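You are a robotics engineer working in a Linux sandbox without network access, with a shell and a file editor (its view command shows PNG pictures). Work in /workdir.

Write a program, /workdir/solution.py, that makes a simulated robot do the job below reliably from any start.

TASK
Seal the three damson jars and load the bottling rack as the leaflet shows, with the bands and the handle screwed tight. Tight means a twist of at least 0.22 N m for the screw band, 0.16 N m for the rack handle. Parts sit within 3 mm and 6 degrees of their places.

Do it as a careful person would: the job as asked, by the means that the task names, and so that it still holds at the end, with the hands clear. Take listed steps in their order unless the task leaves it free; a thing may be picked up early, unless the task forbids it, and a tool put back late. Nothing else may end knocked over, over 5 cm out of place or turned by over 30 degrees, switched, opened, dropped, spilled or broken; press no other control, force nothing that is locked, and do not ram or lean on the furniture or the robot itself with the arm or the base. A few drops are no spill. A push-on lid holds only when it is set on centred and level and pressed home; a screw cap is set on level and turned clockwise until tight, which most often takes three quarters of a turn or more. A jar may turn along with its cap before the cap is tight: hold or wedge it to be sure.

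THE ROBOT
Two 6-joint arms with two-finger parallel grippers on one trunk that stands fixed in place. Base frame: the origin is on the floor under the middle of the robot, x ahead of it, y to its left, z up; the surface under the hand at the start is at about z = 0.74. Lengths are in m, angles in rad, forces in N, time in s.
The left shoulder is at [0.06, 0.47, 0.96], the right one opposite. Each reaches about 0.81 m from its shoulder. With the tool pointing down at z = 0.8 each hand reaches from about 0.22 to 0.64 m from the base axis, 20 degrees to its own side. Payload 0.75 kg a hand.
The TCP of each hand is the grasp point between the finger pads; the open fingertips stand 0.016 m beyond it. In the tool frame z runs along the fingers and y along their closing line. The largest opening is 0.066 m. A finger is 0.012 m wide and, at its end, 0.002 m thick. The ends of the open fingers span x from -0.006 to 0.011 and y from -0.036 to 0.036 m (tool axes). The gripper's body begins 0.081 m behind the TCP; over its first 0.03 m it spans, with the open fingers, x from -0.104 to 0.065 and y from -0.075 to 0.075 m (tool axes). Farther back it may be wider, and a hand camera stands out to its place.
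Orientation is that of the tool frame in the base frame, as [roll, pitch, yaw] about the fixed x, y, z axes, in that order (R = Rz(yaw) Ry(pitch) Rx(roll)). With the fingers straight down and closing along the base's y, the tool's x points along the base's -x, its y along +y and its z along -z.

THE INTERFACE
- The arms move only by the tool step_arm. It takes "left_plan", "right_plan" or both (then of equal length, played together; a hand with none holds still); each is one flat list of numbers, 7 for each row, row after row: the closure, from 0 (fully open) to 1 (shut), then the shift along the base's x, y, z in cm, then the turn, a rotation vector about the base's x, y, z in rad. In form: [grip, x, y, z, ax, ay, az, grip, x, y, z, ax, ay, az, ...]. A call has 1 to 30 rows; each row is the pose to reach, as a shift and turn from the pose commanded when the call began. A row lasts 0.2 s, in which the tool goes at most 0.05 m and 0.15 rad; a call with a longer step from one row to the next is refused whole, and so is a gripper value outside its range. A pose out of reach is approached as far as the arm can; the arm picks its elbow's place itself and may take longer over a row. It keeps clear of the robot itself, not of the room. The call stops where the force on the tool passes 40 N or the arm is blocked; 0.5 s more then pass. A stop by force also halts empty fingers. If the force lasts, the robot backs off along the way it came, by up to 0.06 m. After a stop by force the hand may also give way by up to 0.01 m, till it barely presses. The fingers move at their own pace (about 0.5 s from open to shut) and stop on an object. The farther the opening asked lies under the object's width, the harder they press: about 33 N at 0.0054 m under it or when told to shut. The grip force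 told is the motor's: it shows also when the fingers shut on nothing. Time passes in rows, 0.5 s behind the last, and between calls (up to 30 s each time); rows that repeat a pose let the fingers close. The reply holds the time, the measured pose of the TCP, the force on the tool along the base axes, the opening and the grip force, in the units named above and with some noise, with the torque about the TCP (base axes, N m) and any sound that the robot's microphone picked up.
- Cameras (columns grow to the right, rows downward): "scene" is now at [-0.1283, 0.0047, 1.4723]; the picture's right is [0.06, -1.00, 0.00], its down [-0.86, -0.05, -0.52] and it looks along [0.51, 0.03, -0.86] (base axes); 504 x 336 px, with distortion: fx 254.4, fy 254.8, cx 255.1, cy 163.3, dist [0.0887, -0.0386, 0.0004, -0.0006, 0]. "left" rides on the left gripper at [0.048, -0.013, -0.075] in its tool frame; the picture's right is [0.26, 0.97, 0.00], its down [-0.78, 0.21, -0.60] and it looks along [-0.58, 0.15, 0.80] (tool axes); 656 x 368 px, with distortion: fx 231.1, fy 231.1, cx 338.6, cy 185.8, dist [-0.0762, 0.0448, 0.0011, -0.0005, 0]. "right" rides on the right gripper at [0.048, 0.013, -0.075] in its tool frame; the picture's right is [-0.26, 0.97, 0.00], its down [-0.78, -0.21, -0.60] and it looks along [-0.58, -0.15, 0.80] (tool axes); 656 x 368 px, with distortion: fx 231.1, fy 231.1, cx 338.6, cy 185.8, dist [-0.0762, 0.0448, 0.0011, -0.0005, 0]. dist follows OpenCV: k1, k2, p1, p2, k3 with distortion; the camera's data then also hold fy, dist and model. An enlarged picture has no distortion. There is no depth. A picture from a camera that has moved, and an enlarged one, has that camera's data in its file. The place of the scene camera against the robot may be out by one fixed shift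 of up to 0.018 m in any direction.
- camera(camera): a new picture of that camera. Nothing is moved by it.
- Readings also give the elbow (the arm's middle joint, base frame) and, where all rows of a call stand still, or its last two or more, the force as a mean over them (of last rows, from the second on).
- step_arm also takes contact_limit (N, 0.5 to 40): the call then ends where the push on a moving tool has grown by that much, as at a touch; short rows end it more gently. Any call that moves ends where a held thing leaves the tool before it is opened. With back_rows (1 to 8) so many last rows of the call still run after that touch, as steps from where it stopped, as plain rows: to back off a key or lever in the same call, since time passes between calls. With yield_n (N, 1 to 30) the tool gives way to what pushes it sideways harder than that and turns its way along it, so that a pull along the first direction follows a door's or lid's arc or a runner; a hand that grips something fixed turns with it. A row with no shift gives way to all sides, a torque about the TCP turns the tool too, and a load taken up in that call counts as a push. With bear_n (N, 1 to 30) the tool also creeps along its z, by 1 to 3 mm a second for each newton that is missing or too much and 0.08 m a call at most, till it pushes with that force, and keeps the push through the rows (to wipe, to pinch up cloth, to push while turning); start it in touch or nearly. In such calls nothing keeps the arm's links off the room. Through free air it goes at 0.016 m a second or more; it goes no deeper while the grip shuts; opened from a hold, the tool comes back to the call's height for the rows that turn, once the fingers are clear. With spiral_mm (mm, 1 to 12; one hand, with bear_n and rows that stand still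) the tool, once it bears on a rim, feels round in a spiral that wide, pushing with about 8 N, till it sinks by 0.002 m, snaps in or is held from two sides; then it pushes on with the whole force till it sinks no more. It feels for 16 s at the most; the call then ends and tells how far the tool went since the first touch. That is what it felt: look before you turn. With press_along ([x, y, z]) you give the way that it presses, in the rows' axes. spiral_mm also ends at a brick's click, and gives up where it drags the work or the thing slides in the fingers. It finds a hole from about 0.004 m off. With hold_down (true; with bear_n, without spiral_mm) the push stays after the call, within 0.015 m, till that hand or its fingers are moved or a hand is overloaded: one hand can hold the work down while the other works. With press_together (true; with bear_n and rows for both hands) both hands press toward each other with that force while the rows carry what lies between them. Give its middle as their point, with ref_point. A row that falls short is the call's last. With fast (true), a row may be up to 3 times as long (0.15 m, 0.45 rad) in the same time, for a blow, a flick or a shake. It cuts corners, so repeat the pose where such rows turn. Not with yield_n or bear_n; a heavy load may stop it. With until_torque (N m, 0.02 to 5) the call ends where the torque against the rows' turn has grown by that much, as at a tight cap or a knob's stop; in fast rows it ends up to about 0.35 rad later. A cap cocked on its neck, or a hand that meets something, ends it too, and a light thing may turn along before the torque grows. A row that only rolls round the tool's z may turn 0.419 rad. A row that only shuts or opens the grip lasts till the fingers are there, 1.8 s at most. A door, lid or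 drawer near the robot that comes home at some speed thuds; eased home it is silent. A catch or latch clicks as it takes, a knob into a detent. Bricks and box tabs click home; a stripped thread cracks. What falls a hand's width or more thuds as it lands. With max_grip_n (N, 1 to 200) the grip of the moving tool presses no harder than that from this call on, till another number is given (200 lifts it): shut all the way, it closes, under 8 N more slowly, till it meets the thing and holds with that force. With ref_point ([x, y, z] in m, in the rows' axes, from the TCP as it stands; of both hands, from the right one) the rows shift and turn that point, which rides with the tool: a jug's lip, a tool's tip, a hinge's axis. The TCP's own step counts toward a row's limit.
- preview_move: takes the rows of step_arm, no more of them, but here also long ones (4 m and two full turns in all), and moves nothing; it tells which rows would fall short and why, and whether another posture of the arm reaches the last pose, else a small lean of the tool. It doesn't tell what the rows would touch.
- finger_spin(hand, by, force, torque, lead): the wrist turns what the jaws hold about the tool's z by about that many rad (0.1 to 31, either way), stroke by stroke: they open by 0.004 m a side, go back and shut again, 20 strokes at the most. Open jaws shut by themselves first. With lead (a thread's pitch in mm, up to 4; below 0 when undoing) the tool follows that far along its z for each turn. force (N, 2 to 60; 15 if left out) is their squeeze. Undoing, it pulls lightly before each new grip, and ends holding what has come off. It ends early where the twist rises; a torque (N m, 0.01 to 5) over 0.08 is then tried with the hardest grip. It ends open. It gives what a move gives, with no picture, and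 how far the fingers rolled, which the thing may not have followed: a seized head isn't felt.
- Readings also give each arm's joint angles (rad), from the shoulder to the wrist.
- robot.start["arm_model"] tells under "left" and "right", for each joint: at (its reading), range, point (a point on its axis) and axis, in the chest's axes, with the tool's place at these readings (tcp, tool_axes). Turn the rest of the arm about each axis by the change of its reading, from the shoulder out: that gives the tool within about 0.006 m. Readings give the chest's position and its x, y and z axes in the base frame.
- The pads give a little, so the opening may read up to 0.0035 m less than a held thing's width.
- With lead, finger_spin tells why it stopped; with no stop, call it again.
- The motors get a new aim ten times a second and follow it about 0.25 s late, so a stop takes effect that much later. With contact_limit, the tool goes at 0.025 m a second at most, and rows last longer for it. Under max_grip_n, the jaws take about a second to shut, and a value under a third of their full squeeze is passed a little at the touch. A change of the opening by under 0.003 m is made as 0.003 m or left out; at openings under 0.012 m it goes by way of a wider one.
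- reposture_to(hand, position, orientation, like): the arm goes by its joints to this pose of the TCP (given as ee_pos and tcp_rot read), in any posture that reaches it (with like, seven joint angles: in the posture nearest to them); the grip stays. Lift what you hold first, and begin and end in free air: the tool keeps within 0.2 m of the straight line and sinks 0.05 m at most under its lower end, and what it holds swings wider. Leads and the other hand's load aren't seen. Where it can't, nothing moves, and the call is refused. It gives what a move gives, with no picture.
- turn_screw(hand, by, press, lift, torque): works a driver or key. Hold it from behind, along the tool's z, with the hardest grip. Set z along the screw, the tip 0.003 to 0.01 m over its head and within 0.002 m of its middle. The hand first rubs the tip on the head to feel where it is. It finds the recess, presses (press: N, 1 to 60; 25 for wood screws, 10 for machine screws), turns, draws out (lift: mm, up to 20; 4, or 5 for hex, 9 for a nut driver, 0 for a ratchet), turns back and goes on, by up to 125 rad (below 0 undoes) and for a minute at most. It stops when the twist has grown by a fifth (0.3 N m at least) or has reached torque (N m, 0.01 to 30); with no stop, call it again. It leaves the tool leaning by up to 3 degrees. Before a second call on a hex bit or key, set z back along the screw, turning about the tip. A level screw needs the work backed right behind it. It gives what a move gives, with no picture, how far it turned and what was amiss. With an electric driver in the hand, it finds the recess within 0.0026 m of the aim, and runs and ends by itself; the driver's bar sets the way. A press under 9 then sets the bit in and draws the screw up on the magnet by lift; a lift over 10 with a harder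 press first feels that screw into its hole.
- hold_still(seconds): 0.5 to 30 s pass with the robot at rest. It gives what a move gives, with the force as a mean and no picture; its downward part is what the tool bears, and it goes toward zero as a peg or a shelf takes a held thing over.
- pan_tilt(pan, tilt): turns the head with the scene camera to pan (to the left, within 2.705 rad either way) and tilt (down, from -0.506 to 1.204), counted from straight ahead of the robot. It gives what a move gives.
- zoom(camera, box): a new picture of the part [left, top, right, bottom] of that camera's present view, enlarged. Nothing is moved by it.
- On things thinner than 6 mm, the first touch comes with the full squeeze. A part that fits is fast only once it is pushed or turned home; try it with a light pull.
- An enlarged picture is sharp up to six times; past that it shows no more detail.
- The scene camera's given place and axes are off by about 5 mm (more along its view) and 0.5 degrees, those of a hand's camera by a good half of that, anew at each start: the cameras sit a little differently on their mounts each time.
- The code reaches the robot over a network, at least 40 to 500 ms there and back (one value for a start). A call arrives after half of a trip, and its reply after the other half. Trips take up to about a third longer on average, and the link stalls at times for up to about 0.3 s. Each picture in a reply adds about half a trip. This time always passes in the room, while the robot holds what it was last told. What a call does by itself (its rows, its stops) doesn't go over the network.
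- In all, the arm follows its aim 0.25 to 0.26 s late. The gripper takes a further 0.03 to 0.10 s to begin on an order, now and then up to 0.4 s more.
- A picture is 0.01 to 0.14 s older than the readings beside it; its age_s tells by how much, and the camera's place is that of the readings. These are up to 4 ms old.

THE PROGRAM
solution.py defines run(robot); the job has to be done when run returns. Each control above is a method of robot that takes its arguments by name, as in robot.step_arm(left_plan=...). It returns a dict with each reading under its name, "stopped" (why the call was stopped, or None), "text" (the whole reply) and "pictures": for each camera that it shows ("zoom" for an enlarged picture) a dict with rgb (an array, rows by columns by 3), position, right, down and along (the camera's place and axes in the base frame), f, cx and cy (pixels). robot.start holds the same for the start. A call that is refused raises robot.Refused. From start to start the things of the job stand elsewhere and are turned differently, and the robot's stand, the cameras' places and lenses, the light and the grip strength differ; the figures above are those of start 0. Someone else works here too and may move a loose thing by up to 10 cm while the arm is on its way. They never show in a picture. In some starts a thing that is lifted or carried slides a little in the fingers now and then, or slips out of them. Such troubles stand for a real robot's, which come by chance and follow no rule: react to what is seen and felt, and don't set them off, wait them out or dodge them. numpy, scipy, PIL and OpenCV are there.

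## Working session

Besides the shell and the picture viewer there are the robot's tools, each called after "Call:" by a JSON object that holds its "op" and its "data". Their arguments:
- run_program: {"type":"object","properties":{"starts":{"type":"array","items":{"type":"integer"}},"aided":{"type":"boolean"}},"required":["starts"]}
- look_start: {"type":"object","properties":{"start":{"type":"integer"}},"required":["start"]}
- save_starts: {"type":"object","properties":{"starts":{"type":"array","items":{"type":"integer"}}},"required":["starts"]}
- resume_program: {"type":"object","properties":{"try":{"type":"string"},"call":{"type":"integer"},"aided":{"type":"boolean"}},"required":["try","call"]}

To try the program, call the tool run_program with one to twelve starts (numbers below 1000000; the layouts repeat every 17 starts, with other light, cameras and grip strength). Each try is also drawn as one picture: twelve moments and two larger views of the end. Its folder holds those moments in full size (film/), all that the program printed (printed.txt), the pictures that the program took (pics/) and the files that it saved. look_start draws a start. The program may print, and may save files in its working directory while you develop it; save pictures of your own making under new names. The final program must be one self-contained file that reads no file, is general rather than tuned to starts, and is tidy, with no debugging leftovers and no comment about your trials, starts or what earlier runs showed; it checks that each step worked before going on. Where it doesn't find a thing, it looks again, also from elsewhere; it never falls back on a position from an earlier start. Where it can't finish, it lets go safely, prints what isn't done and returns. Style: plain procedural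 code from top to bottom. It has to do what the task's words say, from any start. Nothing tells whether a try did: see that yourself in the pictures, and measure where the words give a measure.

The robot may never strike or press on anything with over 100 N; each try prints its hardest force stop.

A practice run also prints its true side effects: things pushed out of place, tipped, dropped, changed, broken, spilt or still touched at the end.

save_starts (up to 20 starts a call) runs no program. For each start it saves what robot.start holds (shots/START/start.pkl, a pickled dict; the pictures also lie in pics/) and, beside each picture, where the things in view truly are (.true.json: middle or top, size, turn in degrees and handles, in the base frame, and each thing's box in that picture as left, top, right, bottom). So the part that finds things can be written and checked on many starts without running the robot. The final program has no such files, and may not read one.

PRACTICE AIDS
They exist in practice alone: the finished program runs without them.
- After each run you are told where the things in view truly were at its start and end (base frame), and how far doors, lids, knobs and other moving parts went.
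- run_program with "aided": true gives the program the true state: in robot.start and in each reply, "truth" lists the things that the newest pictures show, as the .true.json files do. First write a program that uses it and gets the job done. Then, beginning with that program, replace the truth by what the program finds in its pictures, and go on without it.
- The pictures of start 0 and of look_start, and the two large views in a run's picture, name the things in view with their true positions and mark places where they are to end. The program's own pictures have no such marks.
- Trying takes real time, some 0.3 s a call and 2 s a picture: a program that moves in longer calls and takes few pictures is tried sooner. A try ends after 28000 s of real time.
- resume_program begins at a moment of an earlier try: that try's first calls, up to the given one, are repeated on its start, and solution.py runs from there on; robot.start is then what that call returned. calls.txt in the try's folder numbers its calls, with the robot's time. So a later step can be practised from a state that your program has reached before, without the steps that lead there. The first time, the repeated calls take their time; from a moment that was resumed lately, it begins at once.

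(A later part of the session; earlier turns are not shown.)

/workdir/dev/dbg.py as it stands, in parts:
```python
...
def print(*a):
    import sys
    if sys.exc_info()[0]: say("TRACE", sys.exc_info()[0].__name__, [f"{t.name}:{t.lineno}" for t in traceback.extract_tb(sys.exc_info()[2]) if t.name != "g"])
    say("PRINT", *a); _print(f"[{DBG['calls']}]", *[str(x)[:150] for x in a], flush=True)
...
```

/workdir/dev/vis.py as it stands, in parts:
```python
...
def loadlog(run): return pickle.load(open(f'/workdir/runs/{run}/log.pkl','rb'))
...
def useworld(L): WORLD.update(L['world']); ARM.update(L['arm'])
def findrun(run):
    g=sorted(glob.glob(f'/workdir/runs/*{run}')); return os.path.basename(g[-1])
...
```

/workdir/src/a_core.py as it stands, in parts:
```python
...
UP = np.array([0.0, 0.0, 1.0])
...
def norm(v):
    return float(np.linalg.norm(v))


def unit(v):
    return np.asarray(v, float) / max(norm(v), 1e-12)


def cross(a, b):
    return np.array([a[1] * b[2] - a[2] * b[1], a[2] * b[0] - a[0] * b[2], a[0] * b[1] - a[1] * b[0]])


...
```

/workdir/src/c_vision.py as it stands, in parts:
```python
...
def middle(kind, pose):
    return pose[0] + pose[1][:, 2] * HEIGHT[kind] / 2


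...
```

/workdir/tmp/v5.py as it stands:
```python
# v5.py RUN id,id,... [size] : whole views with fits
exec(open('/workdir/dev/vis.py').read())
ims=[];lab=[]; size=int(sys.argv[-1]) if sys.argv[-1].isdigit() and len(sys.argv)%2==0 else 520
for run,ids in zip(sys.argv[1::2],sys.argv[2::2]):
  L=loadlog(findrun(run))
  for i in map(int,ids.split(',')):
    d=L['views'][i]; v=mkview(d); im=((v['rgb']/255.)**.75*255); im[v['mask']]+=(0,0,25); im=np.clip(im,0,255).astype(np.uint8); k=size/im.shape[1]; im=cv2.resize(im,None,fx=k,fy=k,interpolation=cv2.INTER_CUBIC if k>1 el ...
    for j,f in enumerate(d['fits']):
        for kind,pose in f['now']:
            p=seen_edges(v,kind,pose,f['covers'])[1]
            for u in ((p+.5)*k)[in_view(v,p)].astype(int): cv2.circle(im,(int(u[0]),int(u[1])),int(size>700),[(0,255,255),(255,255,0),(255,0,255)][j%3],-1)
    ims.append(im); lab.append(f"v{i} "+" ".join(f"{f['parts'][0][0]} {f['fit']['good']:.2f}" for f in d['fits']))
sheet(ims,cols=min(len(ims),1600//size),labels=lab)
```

```bash
cd /workdir && grep -n "TRACE\|PRINT" runs/036_start133/debug.txt runs/036_start125/debug.txt runs/036_start132/debug.txt | cut -d: -f2- | cut -c1-200; awk -F'[][]' '$2>=395 && $2<=520' runs/036_start133/debug.txt | grep -v "snap\|twist" | cut -c1-170 | head -90
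```

```text
265:[514] TRACE RuntimeError ['load:2290', 'make_move:2261', 'put_in:2098']
266:[514] PRINT Trying again: the band does not go into its place.
318:[605] TRACE RuntimeError ['load:2288', 'screw:2226', 'run_down:2163', 'grasp:1823', 'reach_round:1809', 'reachable:590']
319:[605] PRINT Trying again: the left arm cannot reach there.
349:[649] TRACE RuntimeError ['load:2288', 'screw:2226', 'run_down:2163', 'grasp:1823', 'reach_round:1809', 'reachable:590']
350:[649] PRINT Trying again: the left arm cannot reach there.
369:[673] TRACE RuntimeError ['load:2288', 'screw:2226', 'run_down:2163', 'grasp:1823', 'reach_round:1809', 'reachable:590']
370:[673] PRINT Trying again: the left arm cannot reach there.
401:[726] TRACE RuntimeError ['load:2288', 'screw:2226', 'run_down:2163', 'grasp:1823', 'reach_round:1817', 'glide:608', 'line_to:604', 'reachable:590']
402:[726] PRINT Trying again: the left arm cannot reach there.
433:[776] TRACE RuntimeError ['load:2288', 'screw:2226', 'run_down:2163', 'grasp:1823', 'reach_round:1817', 'glide:608', 'line_to:604', 'reachable:590']
434:[776] PRINT Trying again: the left arm cannot reach there.
463:[821] TRACE RuntimeError ['load:2288', 'screw:2226', 'run_down:2163', 'grasp:1823', 'reach_round:1809', 'reachable:590']
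464:[821] PRINT Trying again: the left arm cannot reach there.
494:[862] TRACE RuntimeError ['load:2290', 'make_move:2261', 'put_down:1933']
495:[862] PRINT Trying again: the band has not stayed where it was put.
536:[935] TRACE RuntimeError ['load:2290', 'make_move:2261', 'put_in:2100', 'accept:2459', 'accept:2074', 'sits:2044']
537:[935] PRINT Trying again: the band is not seen in its place.
564:[986] TRACE RuntimeError ['load:2290', 'make_move:2260', 'take:1844', 'grasp:1823', 'reach_round:1813']
565:[986] PRINT Trying again: the band is not where it was.
674:[1160] TRACE RuntimeError ['run:2318', 'load:2290', 'make_move:2258', 'next_move:1686']
675:[1160] PRINT Giving up: no band is found. Not done: band, handle, thermometer.
677:[1162] PRINT done jjjlllrrrB t 2539.4 real 3136 cpu 250 pictures 190
19:[100] TRACE RuntimeError ['load:2290', 'make_move:2260', 'take:1844', 'grasp:1823', 'reach_round:1813']
20:[100] PRINT Trying again: the jar is not where it was.
259:[503] TRACE RuntimeError ['load:2288', 'screw:2229', 'tighten:2207', 'grasp:1823', 'reach_round:1809', 'reachable:590']
260:[503] PRINT Trying again: the left arm cannot reach there.
314:[586] TRACE RuntimeError ['load:2288', 'screw:2226', 'run_down:2172', 'let_go:1916', 'glide:608', 'line_to:604', 'reachable:590']
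315:[586] PRINT Trying again: the left arm cannot reach there.
334:[610] TRACE RuntimeError ['load:2288', 'screw:2226', 'run_down:2163', 'grasp:1823', 'reach_round:1809', 'reachable:590']
335:[610] PRINT Trying again: the left arm cannot reach there.
354:[634] TRACE RuntimeError ['load:2288', 'screw:2226', 'run_down:2163', 'grasp:1823', 'reach_round:1809', 'reachable:590']
355:[634] PRINT Trying again: the left arm cannot reach there.
374:[658] TRACE RuntimeError ['load:2288', 'screw:2226', 'run_down:2163', 'grasp:1823', 'reach_round:1809', 'reachable:590']
375:[658] PRINT Trying again: the left arm cannot reach there.
394:[682] TRACE RuntimeError ['load:2288', 'screw:2226', 'run_down:2163', 'grasp:1823', 'reach_round:1809', 'reachable:590']
395:[682] PRINT Trying again: the left arm cannot reach there.
414:[706] TRACE RuntimeError ['load:2288', 'screw:2226', 'run_down:2163', 'grasp:1823', 'reach_round:1809', 'reachable:590']
415:[706] PRINT Trying again: the left arm cannot reach there.
936:[1484] PRINT done jjHBBlllrrrtjB t 2967.2 real 4282 cpu 319 pictures 201
52:[159] TRACE RuntimeError ['load:2290', 'make_move:2260', 'take:1844', 'grasp:1823', 'reach_round:1813']
53:[159] PRINT Trying again: the jar is not where it was.
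186:[374] TRACE RuntimeError ['load:2290', 'make_move:2261', 'put_in:2089', 'look_over:1982', 'check_grip:1890']
187:[374] PRINT Trying again: the band is not in the fingers as it was.
562:[993] PRINT done jjHBBBlllrrrtj t 2222.3 real 3249 cpu 254 pictures 152
[395]   over [ 1.2 -0.7 17.2]
[398]   fit v74 band good 0.90 n 167 motion [-0.  -0.  -0.   0.1  0.6 -0.5] at [503.1  70.9 889.2]
[398]   fit v74 rack good 0.92 n 71 motion [ 0.4 -0.3 -0.9 -1.4  2.3 -2.3] at [457.7  38.9 756.1]
[398]   fit v74 lid good 0.90 n 155 motion [-0.3  3.4  2.9 -8.  -0.6  0. ] at [523.2  50.9 837.2]
[401]   settled 1.0 [-0.1  0.2  0.8]
[401]   over [ 0.7  1.1 22.8]
[402]   over [-0.3  0.7 18.1]
[403]   over [-1.6  0.7 12.5]
[404]   over [ 0.9 -0.9  7.2]
[407]   fit v75 band good 0.93 n 164 motion [-0.  -0.1 -0.2  1.3  1.3 -0.5] at [502.8  72.3 889.2]
[407]   fit v75 rack good 0.91 n 71 motion [ 0.3 -0.2 -1.  -0.6  1.4 -4.5] at [458.   38.6 756. ]
[407]   fit v75 lid good 0.93 n 152 motion [-0.1  3.7  3.  -8.8  0.   0. ] at [523.7  50.6 837.3]
[414]   settled 0.6 [ 0.2  0.1 -0.3]
[414]   over [-0.4 -0.3 21.7]
[415]   over [-0.7  0.1 17.7]
[416]   over [-0.7 -0.1 17.4]
[419]   fit v76 band good 0.93 n 164 motion [ 0.  -0.  -0.   0.1  0.  -0.7] at [504.6  71.1 888.9]
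[419]   fit v76 rack good 0.91 n 71 motion [-0.2  0.4 -0.6 -1.3  2.6  4. ] at [457.8  39.  756.4]
[419]   fit v76 lid good 0.90 n 153 motion [-0.2  3.1  2.6 -8.4 -0.   0. ] at [523.4  50.7 837.2]
[421]   settled 0.4 [-0.1  0.   0.1]
[421]   over [ 0.6 -1.7 22.1]
[422]   over [-1.3 -0.5 11.9]
[423]   over [ 1.1 -3.   4.2]
[426]   fit v77 band good 0.92 n 167 motion [ 0.   0.2  0.3 -2.6 -2.2 -0.5] at [502.4  71.2 889.2]
[426]   fit v77 rack good 0.89 n 71 motion [ 0.  -0.2 -0.9 -0.6  1.6 -0.6] at [457.7  38.7 756.1]
[426]   fit v77 lid good 0.93 n 152 motion [-0.3  2.4  2.7 -9.5  1.2  0. ] at [523.2  49.7 837.1]
[431]   settled 0.8 [0.1 0.3 0.2]
[431]   over [ 3.2 -0.1 22.2]
[432]   over [ 2.6 -0.6 18.1]
[433]   over [ 2.2 -1.  17.8]
[436]   fit v78 band good 0.91 n 171 motion [-0.   0.  -0.   0.2  0.4 -0.4] at [522.2  69.9 888.3]
[436]   fit v78 rack good 0.84 n 58 motion [-0.6 -0.5 -1.1 -0.9  1.6 -2.7] at [457.1  38.2 755.9]
[436]   fit v78 lid good 0.86 n 161 motion [ 0.1  2.7  3.  -9.5  0.6  0. ] at [523.   49.2 837.1]
[450]   settled 1.3 [-0.  -0.5  0.9]
[450]   over [ 2.4  0.8 22.9]
[451]   over [ 1.9  0.5 18.1]
[452]   over [ 1.7  0.1 17.9]
[455]   fit v79 band good 0.92 n 170 motion [ 0.  -0.  -0.1  0.7  0.3 -0.4] at [521.1  69.6 888.2]
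[455]   fit v79 rack good 0.86 n 59 motion [ 0.5  0.2 -1.1 -0.7  1.  -4.9] at [457.5  38.3 755.9]
[455]   fit v79 lid good 0.88 n 161 motion [-0.4  2.8  3.  -9.4  0.2  0. ] at [522.9  49.2 837.2]
[457]   settled 1.0 [-0.1  0.4 -1.1]
[457]   over [ 0.7  2.4 20.9]
[458]   over [ 0.5  1.8 18.2]
[459]   over [ 0.6  1.5 18.2]
[462]   fit v80 band good 0.93 n 164 motion [ 0.  -0.1 -0.1  0.4  0.2 -0.6] at [503.9  70.  889.3]
[462]   fit v80 rack good 0.82 n 63 motion [ -1.3   1.   -0.1   1.5  -2.2 -14.9] at [456.2  39.3 756.9]
[462]   fit v80 lid good 0.91 n 154 motion [  1.2   3.    1.8 -10.6   4.3  -0. ] at [523.   49.2 837.3]
[473]   settled 0.9 [-0.3 -0.  -0.2]
[473]   over [-1.3  1.3 21.8]
[474]   over [-1.4  1.1 17.7]
[475]   over [-1.1  0.4 17.7]
[478]   fit v81 band good 0.93 n 164 motion [ 0.  -0.  -0.1  0.7  0.9 -0.7] at [502.9  69.1 889.5]
[478]   fit v81 rack good 0.83 n 73 motion [ 1.5 -0.8 -1.3 -1.5  3.3 19.9] at [457.7  38.5 755.7]
[478]   fit v81 lid good 0.93 n 155 motion [-0.5  2.1  3.1 -8.5  0.2  0. ] at [523.2  49.  837. ]
[482]   settled 0.5 [ 0.   0.2 -0.2]
[482]   over [-1.7 -0.2 21.8]
[483]   over [-2.  -0.1 17.7]
[484]   over [-1.5 -1.1 17.4]
[487]   fit v82 band good 0.92 n 164 motion [-0.  -0.1 -0.1  0.9  0.1 -0.7] at [503.6  69.5 889.1]
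[487]   fit v82 rack good 0.85 n 63 motion [ -1.8   1.2   0.5   0.9  -1.9 -14.5] at [455.9  39.7 757.5]
[487]   fit v82 lid good 0.93 n 154 motion [  1.7   2.1   1.4 -10.5   4.4  -0. ] at [523.2  49.  837.5]
[492]   settled 1.0 [ 0.2 -0.4  0.6]
[492]   over [-0.7 -2.5 22.6]
[493]   over [-1.8 -2.1 17.2]
[494]   over [-1.9 -2.6 17.1]
[497]   fit v83 band good 0.93 n 164 motion [-0.  -0.  -0.   0.   0.5 -0.7] at [503.9  70.  888.9]
[497]   fit v83 rack good 0.82 n 72 motion [ 2.1  0.  -0.8 -1.4  2.3 12.5] at [458.   39.7 756.2]
[497]   fit v83 lid good 0.91 n 153 motion [-0.7  1.3  2.7 -7.5  0.9  0. ] at [523.1  49.3 837.1]
[501]   settled 0.7 [-0.1  0.3 -0.7]
[501]   over [ 0.7 -2.5 21.3]
[502]   over [-1.  -1.2  9.5]
[503]   over [ 0.9 -2.7  3.7]
[506]   fit v84 band good 0.87 n 167 motion [-0.1  0.6  0.9 -7.9 -4.3 -0.1] at [502.  70. 891.]
[506]   fit v84 rack good 0.92 n 68 motion [-0.3 -1.5 -1.3 -2.   2.2  0.8] at [457.6  38.2 755.7]
[506]   fit v84 lid good 0.93 n 154 motion [ 0.1  2.5  3.3 -6.6 -0.4  0. ] at [523.6  49.1 837.3]
[511]   settled 0.7 [0.2 0.1 0.6]
[511]   over [ 2.6 -2.  22.6]
[512]   over [ 2.4 -2.3 18.1]
[513]   over [ 2.  -2.3 17.8]
[514] TRACE RuntimeError ['load:2290', 'make_move:2261', 'put_in:2098']
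[514] PRINT Trying again: the band does not go into its place.
[517]   fit v85 band good 0.81 n 222 motion [ -1.5  -1.   -1.1  -0.1 -14.9   0.4] at [329.  241.5 804.7]
```

```bash
cd /workdir && cat > tmp/s9.py <<'EOF'
# relative error held part vs base part in look_over views
exec(open('/workdir/dev/vis.py').read())
N={"bottling rack": "rack", "damson jar": "jar", "rubber ring": "ring", "glass lid": "lid", "screw band": "band","rack handle":"handle","bottling thermometer":"thermometer"}
np.set_printoptions(precision=1,suppress=True)
for run in sys.argv[2:]:
    L=loadlog(findrun(run)); useworld(L); D=L['world']['d']; last=None
    for d in L['views']:
        fs=[f for f in d['fits'] if f.get('spread') is not None and list(f['spread'][:3])==[0.0015,0.0015,0.0006]]
        if not fs or 'hand' not in d: continue
        b=fs[0]; held=[f for f in d['fits'] if f.get('search')==0.007]; hk=held[0]['parts'][0][0]; bk=b['parts'][0][0]
        if hk not in sys.argv[1]: continue
        h=max(held,key=lambda f:f['fit']['good']); r=[f for f in d['fits'] if f['parts'][0][0]=='rack'][0]
        def tr(k,c):
            T=[np.array(t['centre']) for t in d['truth'] if N.get(t['name'])==k]; return min(T,key=lambda t:norm(t+D-c)) if T else np.full(3,np.nan)
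        eh=h['fit']['centre']-tr(hk,h['fit']['centre']); eb=b['fit']['centre']-tr(bk,b['fit']['centre']); e0=middle(*b['parts'][0])-tr(bk,b['fit']['centre'])
        ray=unit(b['fit']['centre']-d['pose'][0]); key=tuple((b['fit']['centre'][:2]*50).round())+(hk,)
        if key==last: continue
        last=key; a=unit(ray*[1,1,0]); F=np.array([a,cross(UP,a),UP])
        print(run[-3:],d['id'],hk,'on',bk,'steep %.0f dist %.0f'%(np.degrees(np.arcsin(-ray[2])),1e3*norm(b['fit']['centre']-d['pose'][0])),'g %.2f'%b['fit']['good'],'base-held',F@(eb-eh)*1e3,'byrack-held',F@(e0-eh)*1e3,'rack n',r['fit']['count'],'ez held %.1f base %.1f'%(eh[2]*1e3,eb[2]*1e3))
EOF
python3 tmp/s9.py band 036_start133 036_start124 036_start125 036_start129 036_start132 036_start134 036_start135; python3 tmp/v5.py 036_start133 74,78,85 560
```

```text
133 71 band on lid steep 27 dist 134 g 0.93 base-held [ 0.1  0.2 -1.2] byrack-held [ 3.5 -1.1 -3.8] rack n 66 ez held 2.6 base 1.4
133 77 band on lid steep 28 dist 135 g 0.93 base-held [ 0.4 -0.4 -1.1] byrack-held [ 2.9 -0.8 -3.8] rack n 71 ez held 2.2 base 1.1
133 180 band on lid steep 56 dist 131 g 0.17 base-held [ 17.  -13.2  -3.9] byrack-held [ 19.8 -15.6  -3.2] rack n 183 ez held -0.6 base -4.5
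124 73 band on lid steep 55 dist 134 g 0.93 base-held [-0.9  1.1  1.3] byrack-held [-2.7  2.1  2.4] rack n 141 ez held -1.3 base 0.0
124 94 band on lid steep 62 dist 158 g 0.86 base-held [-1.3 -0.1  1.2] byrack-held [-0.3 -2.   1.5] rack n 101 ez held -0.9 base 0.3
124 106 band on lid steep 59 dist 180 g 0.69 base-held [ 0.  -0.4  1.2] byrack-held [-0.  -1.6  0.4] rack n 173 ez held -0.2 base 1.0
125 75 band on lid steep 48 dist 134 g 0.88 base-held [-1.4  1.1  0.4] byrack-held [-2.4 -0.3 -1.4] rack n 148 ez held -0.0 base 0.4
125 123 band on lid steep 61 dist 173 g 0.74 base-held [-1.4  0.5  0.9] byrack-held [-3.5  0.5  1.4] rack n 287 ez held -0.5 base 0.4
125 140 band on lid steep 74 dist 131 g 0.86 base-held [-0.4  0.5  1.3] byrack-held [ 1.3 -0.4  0.6] rack n 252 ez held -0.9 base 0.4
129 67 band on lid steep 58 dist 151 g 0.83 base-held [-0.1 -0.7  0.6] byrack-held [-0.  -1.1  0.4] rack n 149 ez held -0.3 base 0.3
129 79 band on lid steep 62 dist 138 g 0.81 base-held [-1.3  0.6  0.8] byrack-held [-3.3 -0.4  0.5] rack n 303 ez held -0.6 base 0.3
129 93 band on lid steep 57 dist 147 g 0.88 base-held [-0.9  0.3  0.9] byrack-held [-2.3  1.9  0.6] rack n 213 ez held -0.6 base 0.3
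132 77 band on lid steep 48 dist 156 g 0.92 base-held [-0.9  1.2 -0. ] byrack-held [-1.7  0.  -1.1] rack n 64 ez held 0.2 base 0.2
132 90 band on lid steep 60 dist 171 g 0.97 base-held [-1.2  0.8  1.4] byrack-held [-2.4  1.4  1.3] rack n 231 ez held -0.7 base 0.7
132 102 band on lid steep 52 dist 148 g 0.87 base-held [-0.7  0.6  0.3] byrack-held [-2.1 -1.   0.7] rack n 252 ez held 0.0 base 0.3
134 69 band on lid steep 53 dist 143 g 0.91 base-held [-1.2  0.4  0.6] byrack-held [-2.9 -1.8  0.2] rack n 165 ez held 1.6 base 2.3
134 82 band on lid steep 76 dist 130 g 0.83 base-held [-1.1 -0.2  2. ] byrack-held [ 0.9 -2.   1.2] rack n 296 ez held 1.3 base 3.3
134 98 band on lid steep 76 dist 127 g 0.90 base-held [-0.9 -0.1  1.6] byrack-held [ 0.4 -1.9  1.3] rack n 262 ez held 0.3 base 1.9
135 66 band on lid steep 55 dist 137 g 0.89 base-held [-1.   1.6  1.3] byrack-held [-2.6  0.4  1.6] rack n 120 ez held -1.2 base 0.1
135 78 band on lid steep 67 dist 122 g 0.79 base-held [-1.5  0.6  0.7] byrack-held [-0.4 -0.5  1.1] rack n 268 ez held -0.7 base 0.1
135 92 band on lid steep 60 dist 143 g 0.89 base-held [-0.2  0.2  0.8] byrack-held [0.2 2.2 0.8] rack n 219 ez held -0.5 base 0.3
```

View /workdir/tmp/a.png

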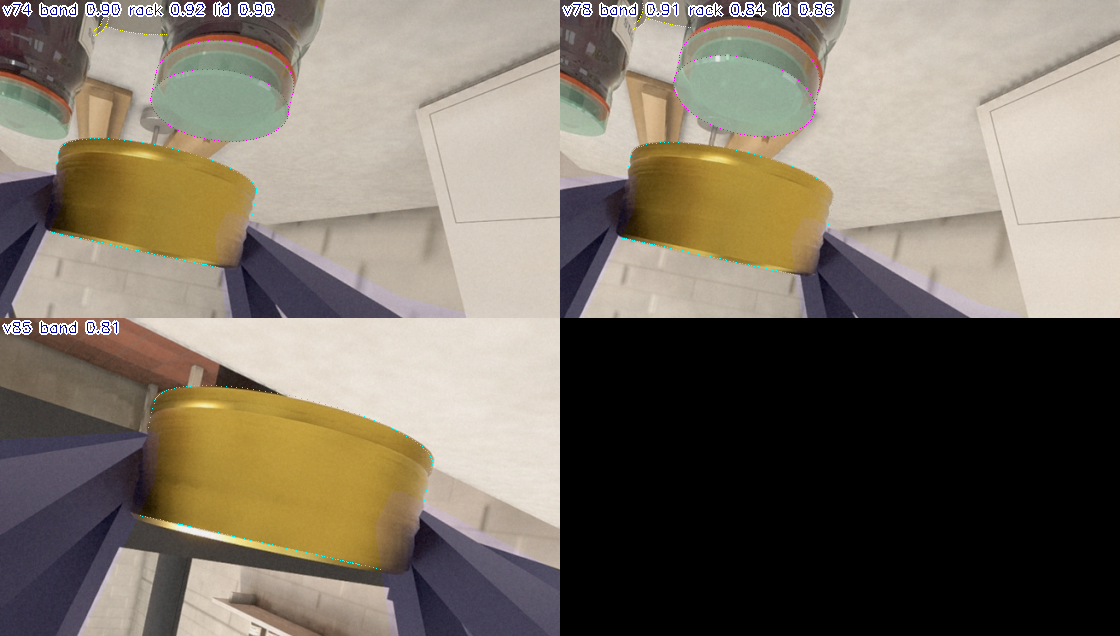

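```bash
cd /workdir && wc -l src/*.py dev/*.py && cat src/a_core.py src/d_motion.py
```

```text
   180 src/a_core.py
   296 src/c_vision.py
   173 src/d_motion.py
   155 src/e_space.py
   197 src/f_look.py
    61 src/g_cups.py
   381 src/g_find.py
   261 src/h_plan.py
   245 src/i_hands.py
   286 src/j_steps.py
    87 src/k_main.py
    14 dev/data.py
   134 dev/dbg.py
     8 dev/drill.py
    18 dev/e0.py
    45 dev/fit0.py
    53 dev/kin.py
     4 dev/resume.py
    34 dev/t1.py
    18 dev/t10.py
    25 dev/t11.py
    34 dev/t2.py
    43 dev/t3.py
    28 dev/t4.py
    76 dev/t5.py
    12 dev/t6.py
    13 dev/t7.py
    17 dev/t8.py
     6 dev/t9.py
    37 dev/vis.py
    38 dev/x.py
  2979 total
"""Seal three damson jars and load the bottling rack as the leaflet shows."""
import itertools

import cv2
import numpy as np
from scipy.optimize import least_squares
from scipy.spatial.transform import Rotation

# ---------------------------------------------------------------- geometry

TABLE = 0.74
UP = np.array([0.0, 0.0, 1.0])
EYE = np.eye(3)
DOWN = np.diag([-1.0, 1.0, -1.0])


def norm(v):
    return float(np.linalg.norm(v))


def unit(v):
    return np.asarray(v, float) / max(norm(v), 1e-12)


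def cross(a, b):
    return np.array([a[1] * b[2] - a[2] * b[1], a[2] * b[0] - a[0] * b[2], a[0] * b[1] - a[1] * b[0]])


def rx(a):
    c, s = np.cos(a), np.sin(a)
    return np.array([[1, 0, 0], [0, c, -s], [0, s, c]])


def ry(a):
    c, s = np.cos(a), np.sin(a)
    return np.array([[c, 0, s], [0, 1, 0], [-s, 0, c]])


def rz(a):
    c, s = np.cos(a), np.sin(a)
    return np.array([[c, -s, 0], [s, c, 0], [0, 0, 1]])


def turn(v):
    """The rotation matrix of a rotation vector."""
    return cv2.Rodrigues(np.asarray(v, float))[0]


def turn_of(R):
    """The rotation vector of a rotation matrix."""
    return Rotation.from_matrix(R).as_rotvec()


def angle(a, b):
    return float(np.arctan2(norm(cross(a, b)), np.dot(a, b)))


def swing(a, b):
    """The smallest rotation that takes direction a to direction b."""
    axis = cross(a, b)
    if norm(axis) < 1e-9:
        axis = cross(a, [0.6, 0.7, 0.3])
    return turn(unit(axis) * angle(a, b))


def heading(a):
    return np.array([np.cos(a), np.sin(a), 0.0])


def compose(a, b):
    """Poses are (position, rotation) pairs; this is pose b, given in frame a, in a's own frame of reference."""
    return a[0] + a[1] @ b[0], a[1] @ b[1]


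def invert(a):
    return -a[1].T @ a[0], a[1].T


def shifted(a, d):
    return a[0] + d, a[1]


# ---------------------------------------------------------------- the arms' kinematics

SIDE = {"left": -1, "right": 1}
OTHER = {"left": "right", "right": "left"}
SHOULDER = {hand: np.array([0.06, -0.47 * s, 0.96]) for hand, s in SIDE.items()}
UPPER_ARM = np.array([0.05955, 0.0, 0.3])
FOREARM = 0.3
WRIST_TO_TCP = 0.1997
LINK_TO_TOOL = np.array([[0, 0, 1.0], [0, 1, 0], [-1, 0, 0]])
# Joint ranges that are used: the elbow stays bent and the wrist stays away from its straight, singular posture.
JOINT_MIN = np.array([-1.2, -1.1, 0.42, -2.9, 0.28, -2.97])
JOINT_MAX = np.array([1.7, 1.21, 2.9, 2.9, 2.12, 2.97])
MAX_OPENING = 0.066

ARM = {}


def chain(hand, q):
    """The nominal tool pose at joint angles q, with the joints' axes and a point on each."""
    s, base = SIDE[hand], SHOULDER[hand]
    waist = rz(s * q[0])
    upper = waist @ ry(q[1])
    fore = upper @ ry(q[2] - np.pi / 2)
    rolled = fore @ rx(s * q[3])
    palm = rolled @ ry(q[4]) @ rx(s * q[5])
    elbow = base + upper @ UPPER_ARM
    wrist = elbow + FOREARM * fore[:, 0]
    axes = np.array([s * UP, waist[:, 1], waist[:, 1], s * fore[:, 0], rolled[:, 1], s * palm[:, 0]])
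    points = np.array([base, base, elbow, wrist, wrist, wrist])
    return wrist + WRIST_TO_TCP * palm[:, 0], palm @ LINK_TO_TOOL, axes, points


def forward(hand, q):
    return chain(hand, q)[:2]


def inverse(hand, pose):
    """Joint angles for a nominal tool pose, or None where it is out of reach."""
    s, palm = SIDE[hand], pose[1] @ LINK_TO_TOOL.T
    w = pose[0] - WRIST_TO_TCP * palm[:, 0] - SHOULDER[hand]
    out, a, d = np.hypot(w[0], w[1]), norm(UPPER_ARM), norm(w)
    if not 0.05 < d < a + FOREARM - 1e-4:
        return None
    kink = np.arctan2(UPPER_ARM[0], UPPER_ARM[2])
    waist = np.arctan2(w[1], w[0])
    lift = np.arctan2(out, w[2]) - np.arccos((a * a + d * d - FOREARM ** 2) / (2 * a * d)) - kink
    bend = np.pi - np.arccos((a * a + FOREARM ** 2 - d * d) / (2 * a * FOREARM)) + kink
    M = (rz(waist) @ ry(lift + bend - np.pi / 2)).T @ palm
    return np.array([s * waist, lift, bend, s * np.arctan2(M[1, 0], -M[2, 0]),
                     np.arccos(np.clip(M[0, 0], -1, 1)), s * np.arctan2(M[0, 1], M[0, 2])])


def gravity_levers(q):
    """How hard the arm's weight pulls on each joint, as a lever arm in m."""
    pitch = q[1] + q[2] - np.pi / 2
    upper = UPPER_ARM[0] * np.cos(q[1]) + UPPER_ARM[2] * np.sin(q[1])
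    palm = 0.03 * (np.cos(pitch) * np.cos(q[4]) - np.sin(pitch) * np.cos(q[3]) * np.sin(q[4]))
    fore = 0.52 * FOREARM * np.cos(pitch) + palm
    twist = -0.03 * np.cos(pitch) * np.sin(q[3]) * np.sin(q[4])
    nod = 0.03 * (np.cos(pitch) * np.cos(q[3]) * np.cos(q[4]) - np.sin(pitch) * np.sin(q[4]))
    return np.array([0.0, 0.83 * upper + fore, fore, twist, nod, 0.0])


# An arm's errors: joint zeros (6), bending under its weight (6), base shift and turn (6), camera shift and turn (6).
ERROR_SPREAD = np.array([0.02, 0.02, 0.02, 0.03, 0.03, 0.04, 1e-6, 0.03, 0.06, 0.1, 0.1, 1e-6,
                         0.008, 0.008, 0.008, 0.01, 0.01, 0.01, 0.004, 0.004, 0.004, 0.008, 0.008, 0.008])


def camera_pose(hand, q, errors=None):
    """Where a hand's camera truly is when its arm reads q."""
    e = ARM[hand]["errors"] if errors is None else errors
    p, R = forward(hand, q + e[:6] + e[6:12] * gravity_levers(q))
    B = turn(e[15:18])
    flange = SHOULDER[hand] + e[12:15] + B @ (p - SHOULDER[hand]), B @ R
    mount = ARM[hand]["mount"]
    return compose(flange, (mount[0] + e[18:21], turn(e[21:24]) @ mount[1]))


def tool_pose(hand, q=None):
    """Where the fingers truly are when the arm reads q (by default: now)."""
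    return compose(camera_pose(hand, ARM[hand]["q"] if q is None else q), ARM[hand]["fingers"])


def joints_for(hand, pose, margin=0.0):
    """The readings at which the fingers truly have this pose, or None where the arm cannot take it."""
    e, mount = ARM[hand]["errors"], ARM[hand]["mount"]
    camera = compose(pose, invert(ARM[hand]["fingers"]))
    p, R = compose(camera, invert((mount[0] + e[18:21], turn(e[21:24]) @ mount[1])))
    B = turn(-e[15:18])
    q = inverse(hand, (SHOULDER[hand] + B @ (p - SHOULDER[hand] - e[12:15]), B @ R))
    if q is None:
        return None
    q = q - e[:6]
    q = q - e[6:12] * gravity_levers(q)
    q[5] = (q[5] + np.pi) % (2 * np.pi) - np.pi
    return q if (q > JOINT_MIN + margin).all() and (q < JOINT_MAX - margin).all() else None




# ---------------------------------------------------------------- moving the arms

WORLD = {"parts": [], "boxes": {}, "mishaps": []}
# The joints are springs with friction: N m per rad, and the sag and half dead band in rad (per m of gravity lever).
STIFFNESS = np.array([43.0, 265.0, 227.0, 10.6, 37.1, 10.4])
SAG = np.array([0.0, 0.076, 0.04, 0.45, 0.45, 0.0])
DEAD_BAND = np.array([0.002, 0.008, 0.0065, 0.003, 0.0045, 0.003])
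BAND_PER_SAG = np.array([0.0, 0.53, 0.4, 0.0, 0.0, 0.0])
SHOULDER_LAG = 0.08  # further behind its command than this, the shoulder has no torque left to lift the arm
JOINT_SCATTER = np.array([0.0013, 0.0018, 0.0027, 0.0025, 0.0025, 0.0022])
FAR_OFF = np.array([0.025] * 3 + [0.12] * 3)  # m and rad by which a free tool never misses its goal
NO_PUSH = np.zeros(6)


def read_pose(reply, hand):
    return np.array(reply[hand + "_ee_pos"]), Rotation.from_euler("xyz", reply[hand + "_tcp_rot"]).as_matrix()


def take_readings(reply):
    """Note the jaws' openings and the joint angles; these come in coarse steps, so the tool's pose refines them."""
    for hand, arm in ARM.items():
        if hand + "_ee_pos" in reply:
            rough, weights = np.delete(reply[hand + "_joint angles"], 2), np.array([6, 6, 6, 0.6, 0.6, 0.6])
            (p, R), (p0, R0) = read_pose(reply, hand), forward(hand, rough)
            J, miss = weights[:, None] * jacobian(hand, rough), weights * np.r_[p - p0, turn_of(R @ R0.T)]
            arm["q"] = rough + np.linalg.solve(J.T @ J + np.eye(6), J.T @ miss)
            arm["width"] = reply[hand + "_gripper_width"]


def order(name, **arguments):
    try:
        reply = getattr(WORLD["robot"], name)(**arguments)
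    except WORLD["robot"].Refused as refusal:
        raise RuntimeError(f"{name} was refused: {refusal}") from None
    take_readings(reply)
    return reply


def jacobian(hand, q, point=(0.0, 0.0, 0.0)):
    """How a point of the tool shifts, and the tool turns, with each joint."""
    p, R, axes, points = chain(hand, q)
    return np.vstack([np.cross(axes, p + R @ point - points).T, axes.T])


def aim_for(hand, q, way, push=NO_PUSH):
    """The command that leaves the readings at q, each joint coming its way (1, -1, 0), while the tool exerts push."""
    arm = ARM[hand]
    sag = SAG * gravity_levers(q) - jacobian(hand, q).T @ (push + np.r_[0, 0, arm["weight"], 0, 0, 0]) / STIFFNESS
    return q - sag - arm["sag"] + way * (DEAD_BAND + BAND_PER_SAG * np.abs(sag) + arm["band"])


def send(hand, aims, **options):
    """Command joint angles one after the other, a row each; steps too long for a row are divided."""
    arm, poses, last = ARM[hand], [], ARM[hand]["aim"]
    for aim in aims:
        a, b = forward(hand, last), forward(hand, aim)
        n = int(max(norm(b[0] - a[0]) / 0.042, norm(turn_of(b[1] @ a[1].T)) / 0.135)) + 1
        poses += [last + (aim - last) * (i + 1) / n for i in range(n)]
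        last = aim
    while poses:
        start, plan = forward(hand, arm["aim"]), []
        for aim in poses[:30]:
            p, R = forward(hand, aim)
            plan += [arm["closure"], *(100 * (p - start[0])), *turn_of(R @ start[1].T)]
        reply = order("step_arm", **{hand + "_plan": [float(x) for x in plan]}, **options)
        arm["aim"], poses = poses[:30][-1], poses[30:]
        trouble = reply["stopped"] or any("out of reach" in key for key in reply)
        if trouble:
            arm["aim"], arm["lost"] = aim_for(hand, arm["q"], 0), True
            raise RuntimeError(f"the {hand} arm was stopped: {reply['stopped'] or 'out of reach'}")
    return reply


def recover_command(hand):
    """After a stop the arm's command is not known; give it an absolute one where it stands."""
    arm = ARM[hand]
    aim = aim_for(hand, np.clip(arm["q"], JOINT_MIN, JOINT_MAX), 0)
    p, R = forward(hand, aim)
    order("reposture_to", hand=hand, position=p.tolist(), orientation=Rotation.from_matrix(R).as_euler("xyz").tolist(),
          like=np.insert(aim, 2, 0.0).tolist())
    arm["aim"], arm["lost"] = aim, False


def drive(hand, path, push=NO_PUSH, free=True, **options):
    """Lead the readings through the joint angles of path. In free air, the miss teaches the arm's sag and friction."""
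    arm = ARM[hand]
    at, way, run, aims = arm["q"].copy(), np.zeros(6), np.zeros(6), []
    for q in path:
        step = np.where(np.abs(q - at) > 0.0005, q - at, 0)
        run = np.where(step * run < 0, 0, run) + step
        way = np.sign(run)
        if not aims:
            aims.append(aim_for(hand, at, 0.8 * way, push))
        spare = SHOULDER_LAG - (at - aim_for(hand, at, -1, push))[1]
        rows = int(max(0.0, -step[1]) / max(0.01, 1.4 * spare)) + 1
        aims += [aim_for(hand, at + step * (i + 1) / rows, way, push) for i in range(rows)]
        at = at + step
    reply = send(hand, aims + [aims[-1], aim_for(hand, at, 0, push)], **options)
    if free and (np.abs(jacobian(hand, at) @ (arm["q"] - at)) > FAR_OFF).any():
        arm["lost"] = True
        raise RuntimeError(f"the {hand} arm has not got where it was sent")
    if free:
        miss = np.clip(arm["q"] - at, -0.01, 0.01) * (np.abs(run) > 0.004)
        arm["sag"] = np.clip(arm["sag"] + 0.2 * miss, -0.015, 0.015)
        arm["band"] = np.clip(arm["band"] - 0.1 * way * miss, -0.5 * DEAD_BAND, DEAD_BAND)
    return reply


def reachable(hand, pose):
    q = joints_for(hand, pose)
    if q is None:
        raise RuntimeError(f"the {hand} arm cannot reach there")
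    return q


def between(a, b, share):
    """The pose this share of the way from a to b."""
    return a[0] + share * (b[0] - a[0]), turn(share * turn_of(b[1] @ a[1].T)) @ a[1]


def line_to(hand, pose, step):
    """Joint angles along the straight way from the fingers' present pose."""
    start = tool_pose(hand)
    n = int(max(norm(pose[0] - start[0]) / step, norm(turn_of(pose[1] @ start[1].T)) / 0.1)) + 1
    path = [joints_for(hand, between(start, pose, (i + 1) / n)) for i in range(n - 1)]
    return [q for q in path if q is not None] + [reachable(hand, pose)]


def glide(hand, pose, step=0.012, **options):
    return drive(hand, line_to(hand, pose, step), **options)


def settle(hand, pose, point, slack, tries=6, up=UP):
    """Bring a point of the tool to within slack (m along x, y and up, and rad) of its place in pose.

    Every joint that moves adds its own scatter, so each try moves those that give it the best chance.
    """
    goal, scale = pose[0] + pose[1] @ point, np.diag(1 / np.r_[slack, slack[3], 3 * slack[3]])
    scale[:2, 2] = -up[:2] / slack[:2]
    for attempt in range(tries + 1):
        q, now = ARM[hand]["q"], tool_pose(hand)
        miss = scale @ np.r_[goal - now[0] - now[1] @ point, turn_of(pose[1] @ now[1].T)]
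        if norm(miss) < 1 + 0.7 * attempt / tries or attempt == tries:
            return norm(miss)
        J, choices = scale @ jacobian(hand, q, point), []
        for pick in range(1, 64):
            used = np.array([pick >> j & 1 for j in range(6)], bool)
            step = np.zeros(6)
            step[used] = np.linalg.solve(J[:, used].T @ J[:, used] + 100 * np.eye(used.sum()), J[:, used].T @ miss)
            rest, spread = miss - J @ step, (J * used * JOINT_SCATTER ** 2) @ J.T + 0.3 * np.eye(6)
            choices.append((rest @ np.linalg.solve(spread, rest) + np.linalg.slogdet(spread)[1], step))
        drive(hand, [q + min(choices, key=lambda choice: choice[0])[1]])


def set_jaws(hand, width, force=200):
    """Open the jaws to a width, or with width 0 shut them with no more than this force; gives the opening."""
    ARM[hand]["closure"] = float(np.clip(1 - width / MAX_OPENING, 0, 1))
    send(hand, [ARM[hand]["aim"]] * (3 if width else 5), max_grip_n=force)
    return ARM[hand]["width"]


def start_arms(robot):
    WORLD["robot"] = robot
    for hand in SIDE:
        lens = read_view(robot.start["pictures"][hand])
        mount = compose(invert(read_pose(robot.start, hand)), lens["pose"])
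        ARM[hand] = {"lens": lens, "mount": mount, "fingers": invert(mount), "errors": np.zeros(24), "closure": 0.0,
                     "sag": np.zeros(6), "band": np.zeros(6), "weight": 0.0, "lost": True, "held": None}
    take_readings(robot.start)
    for hand in SIDE:
        recover_command(hand)
```

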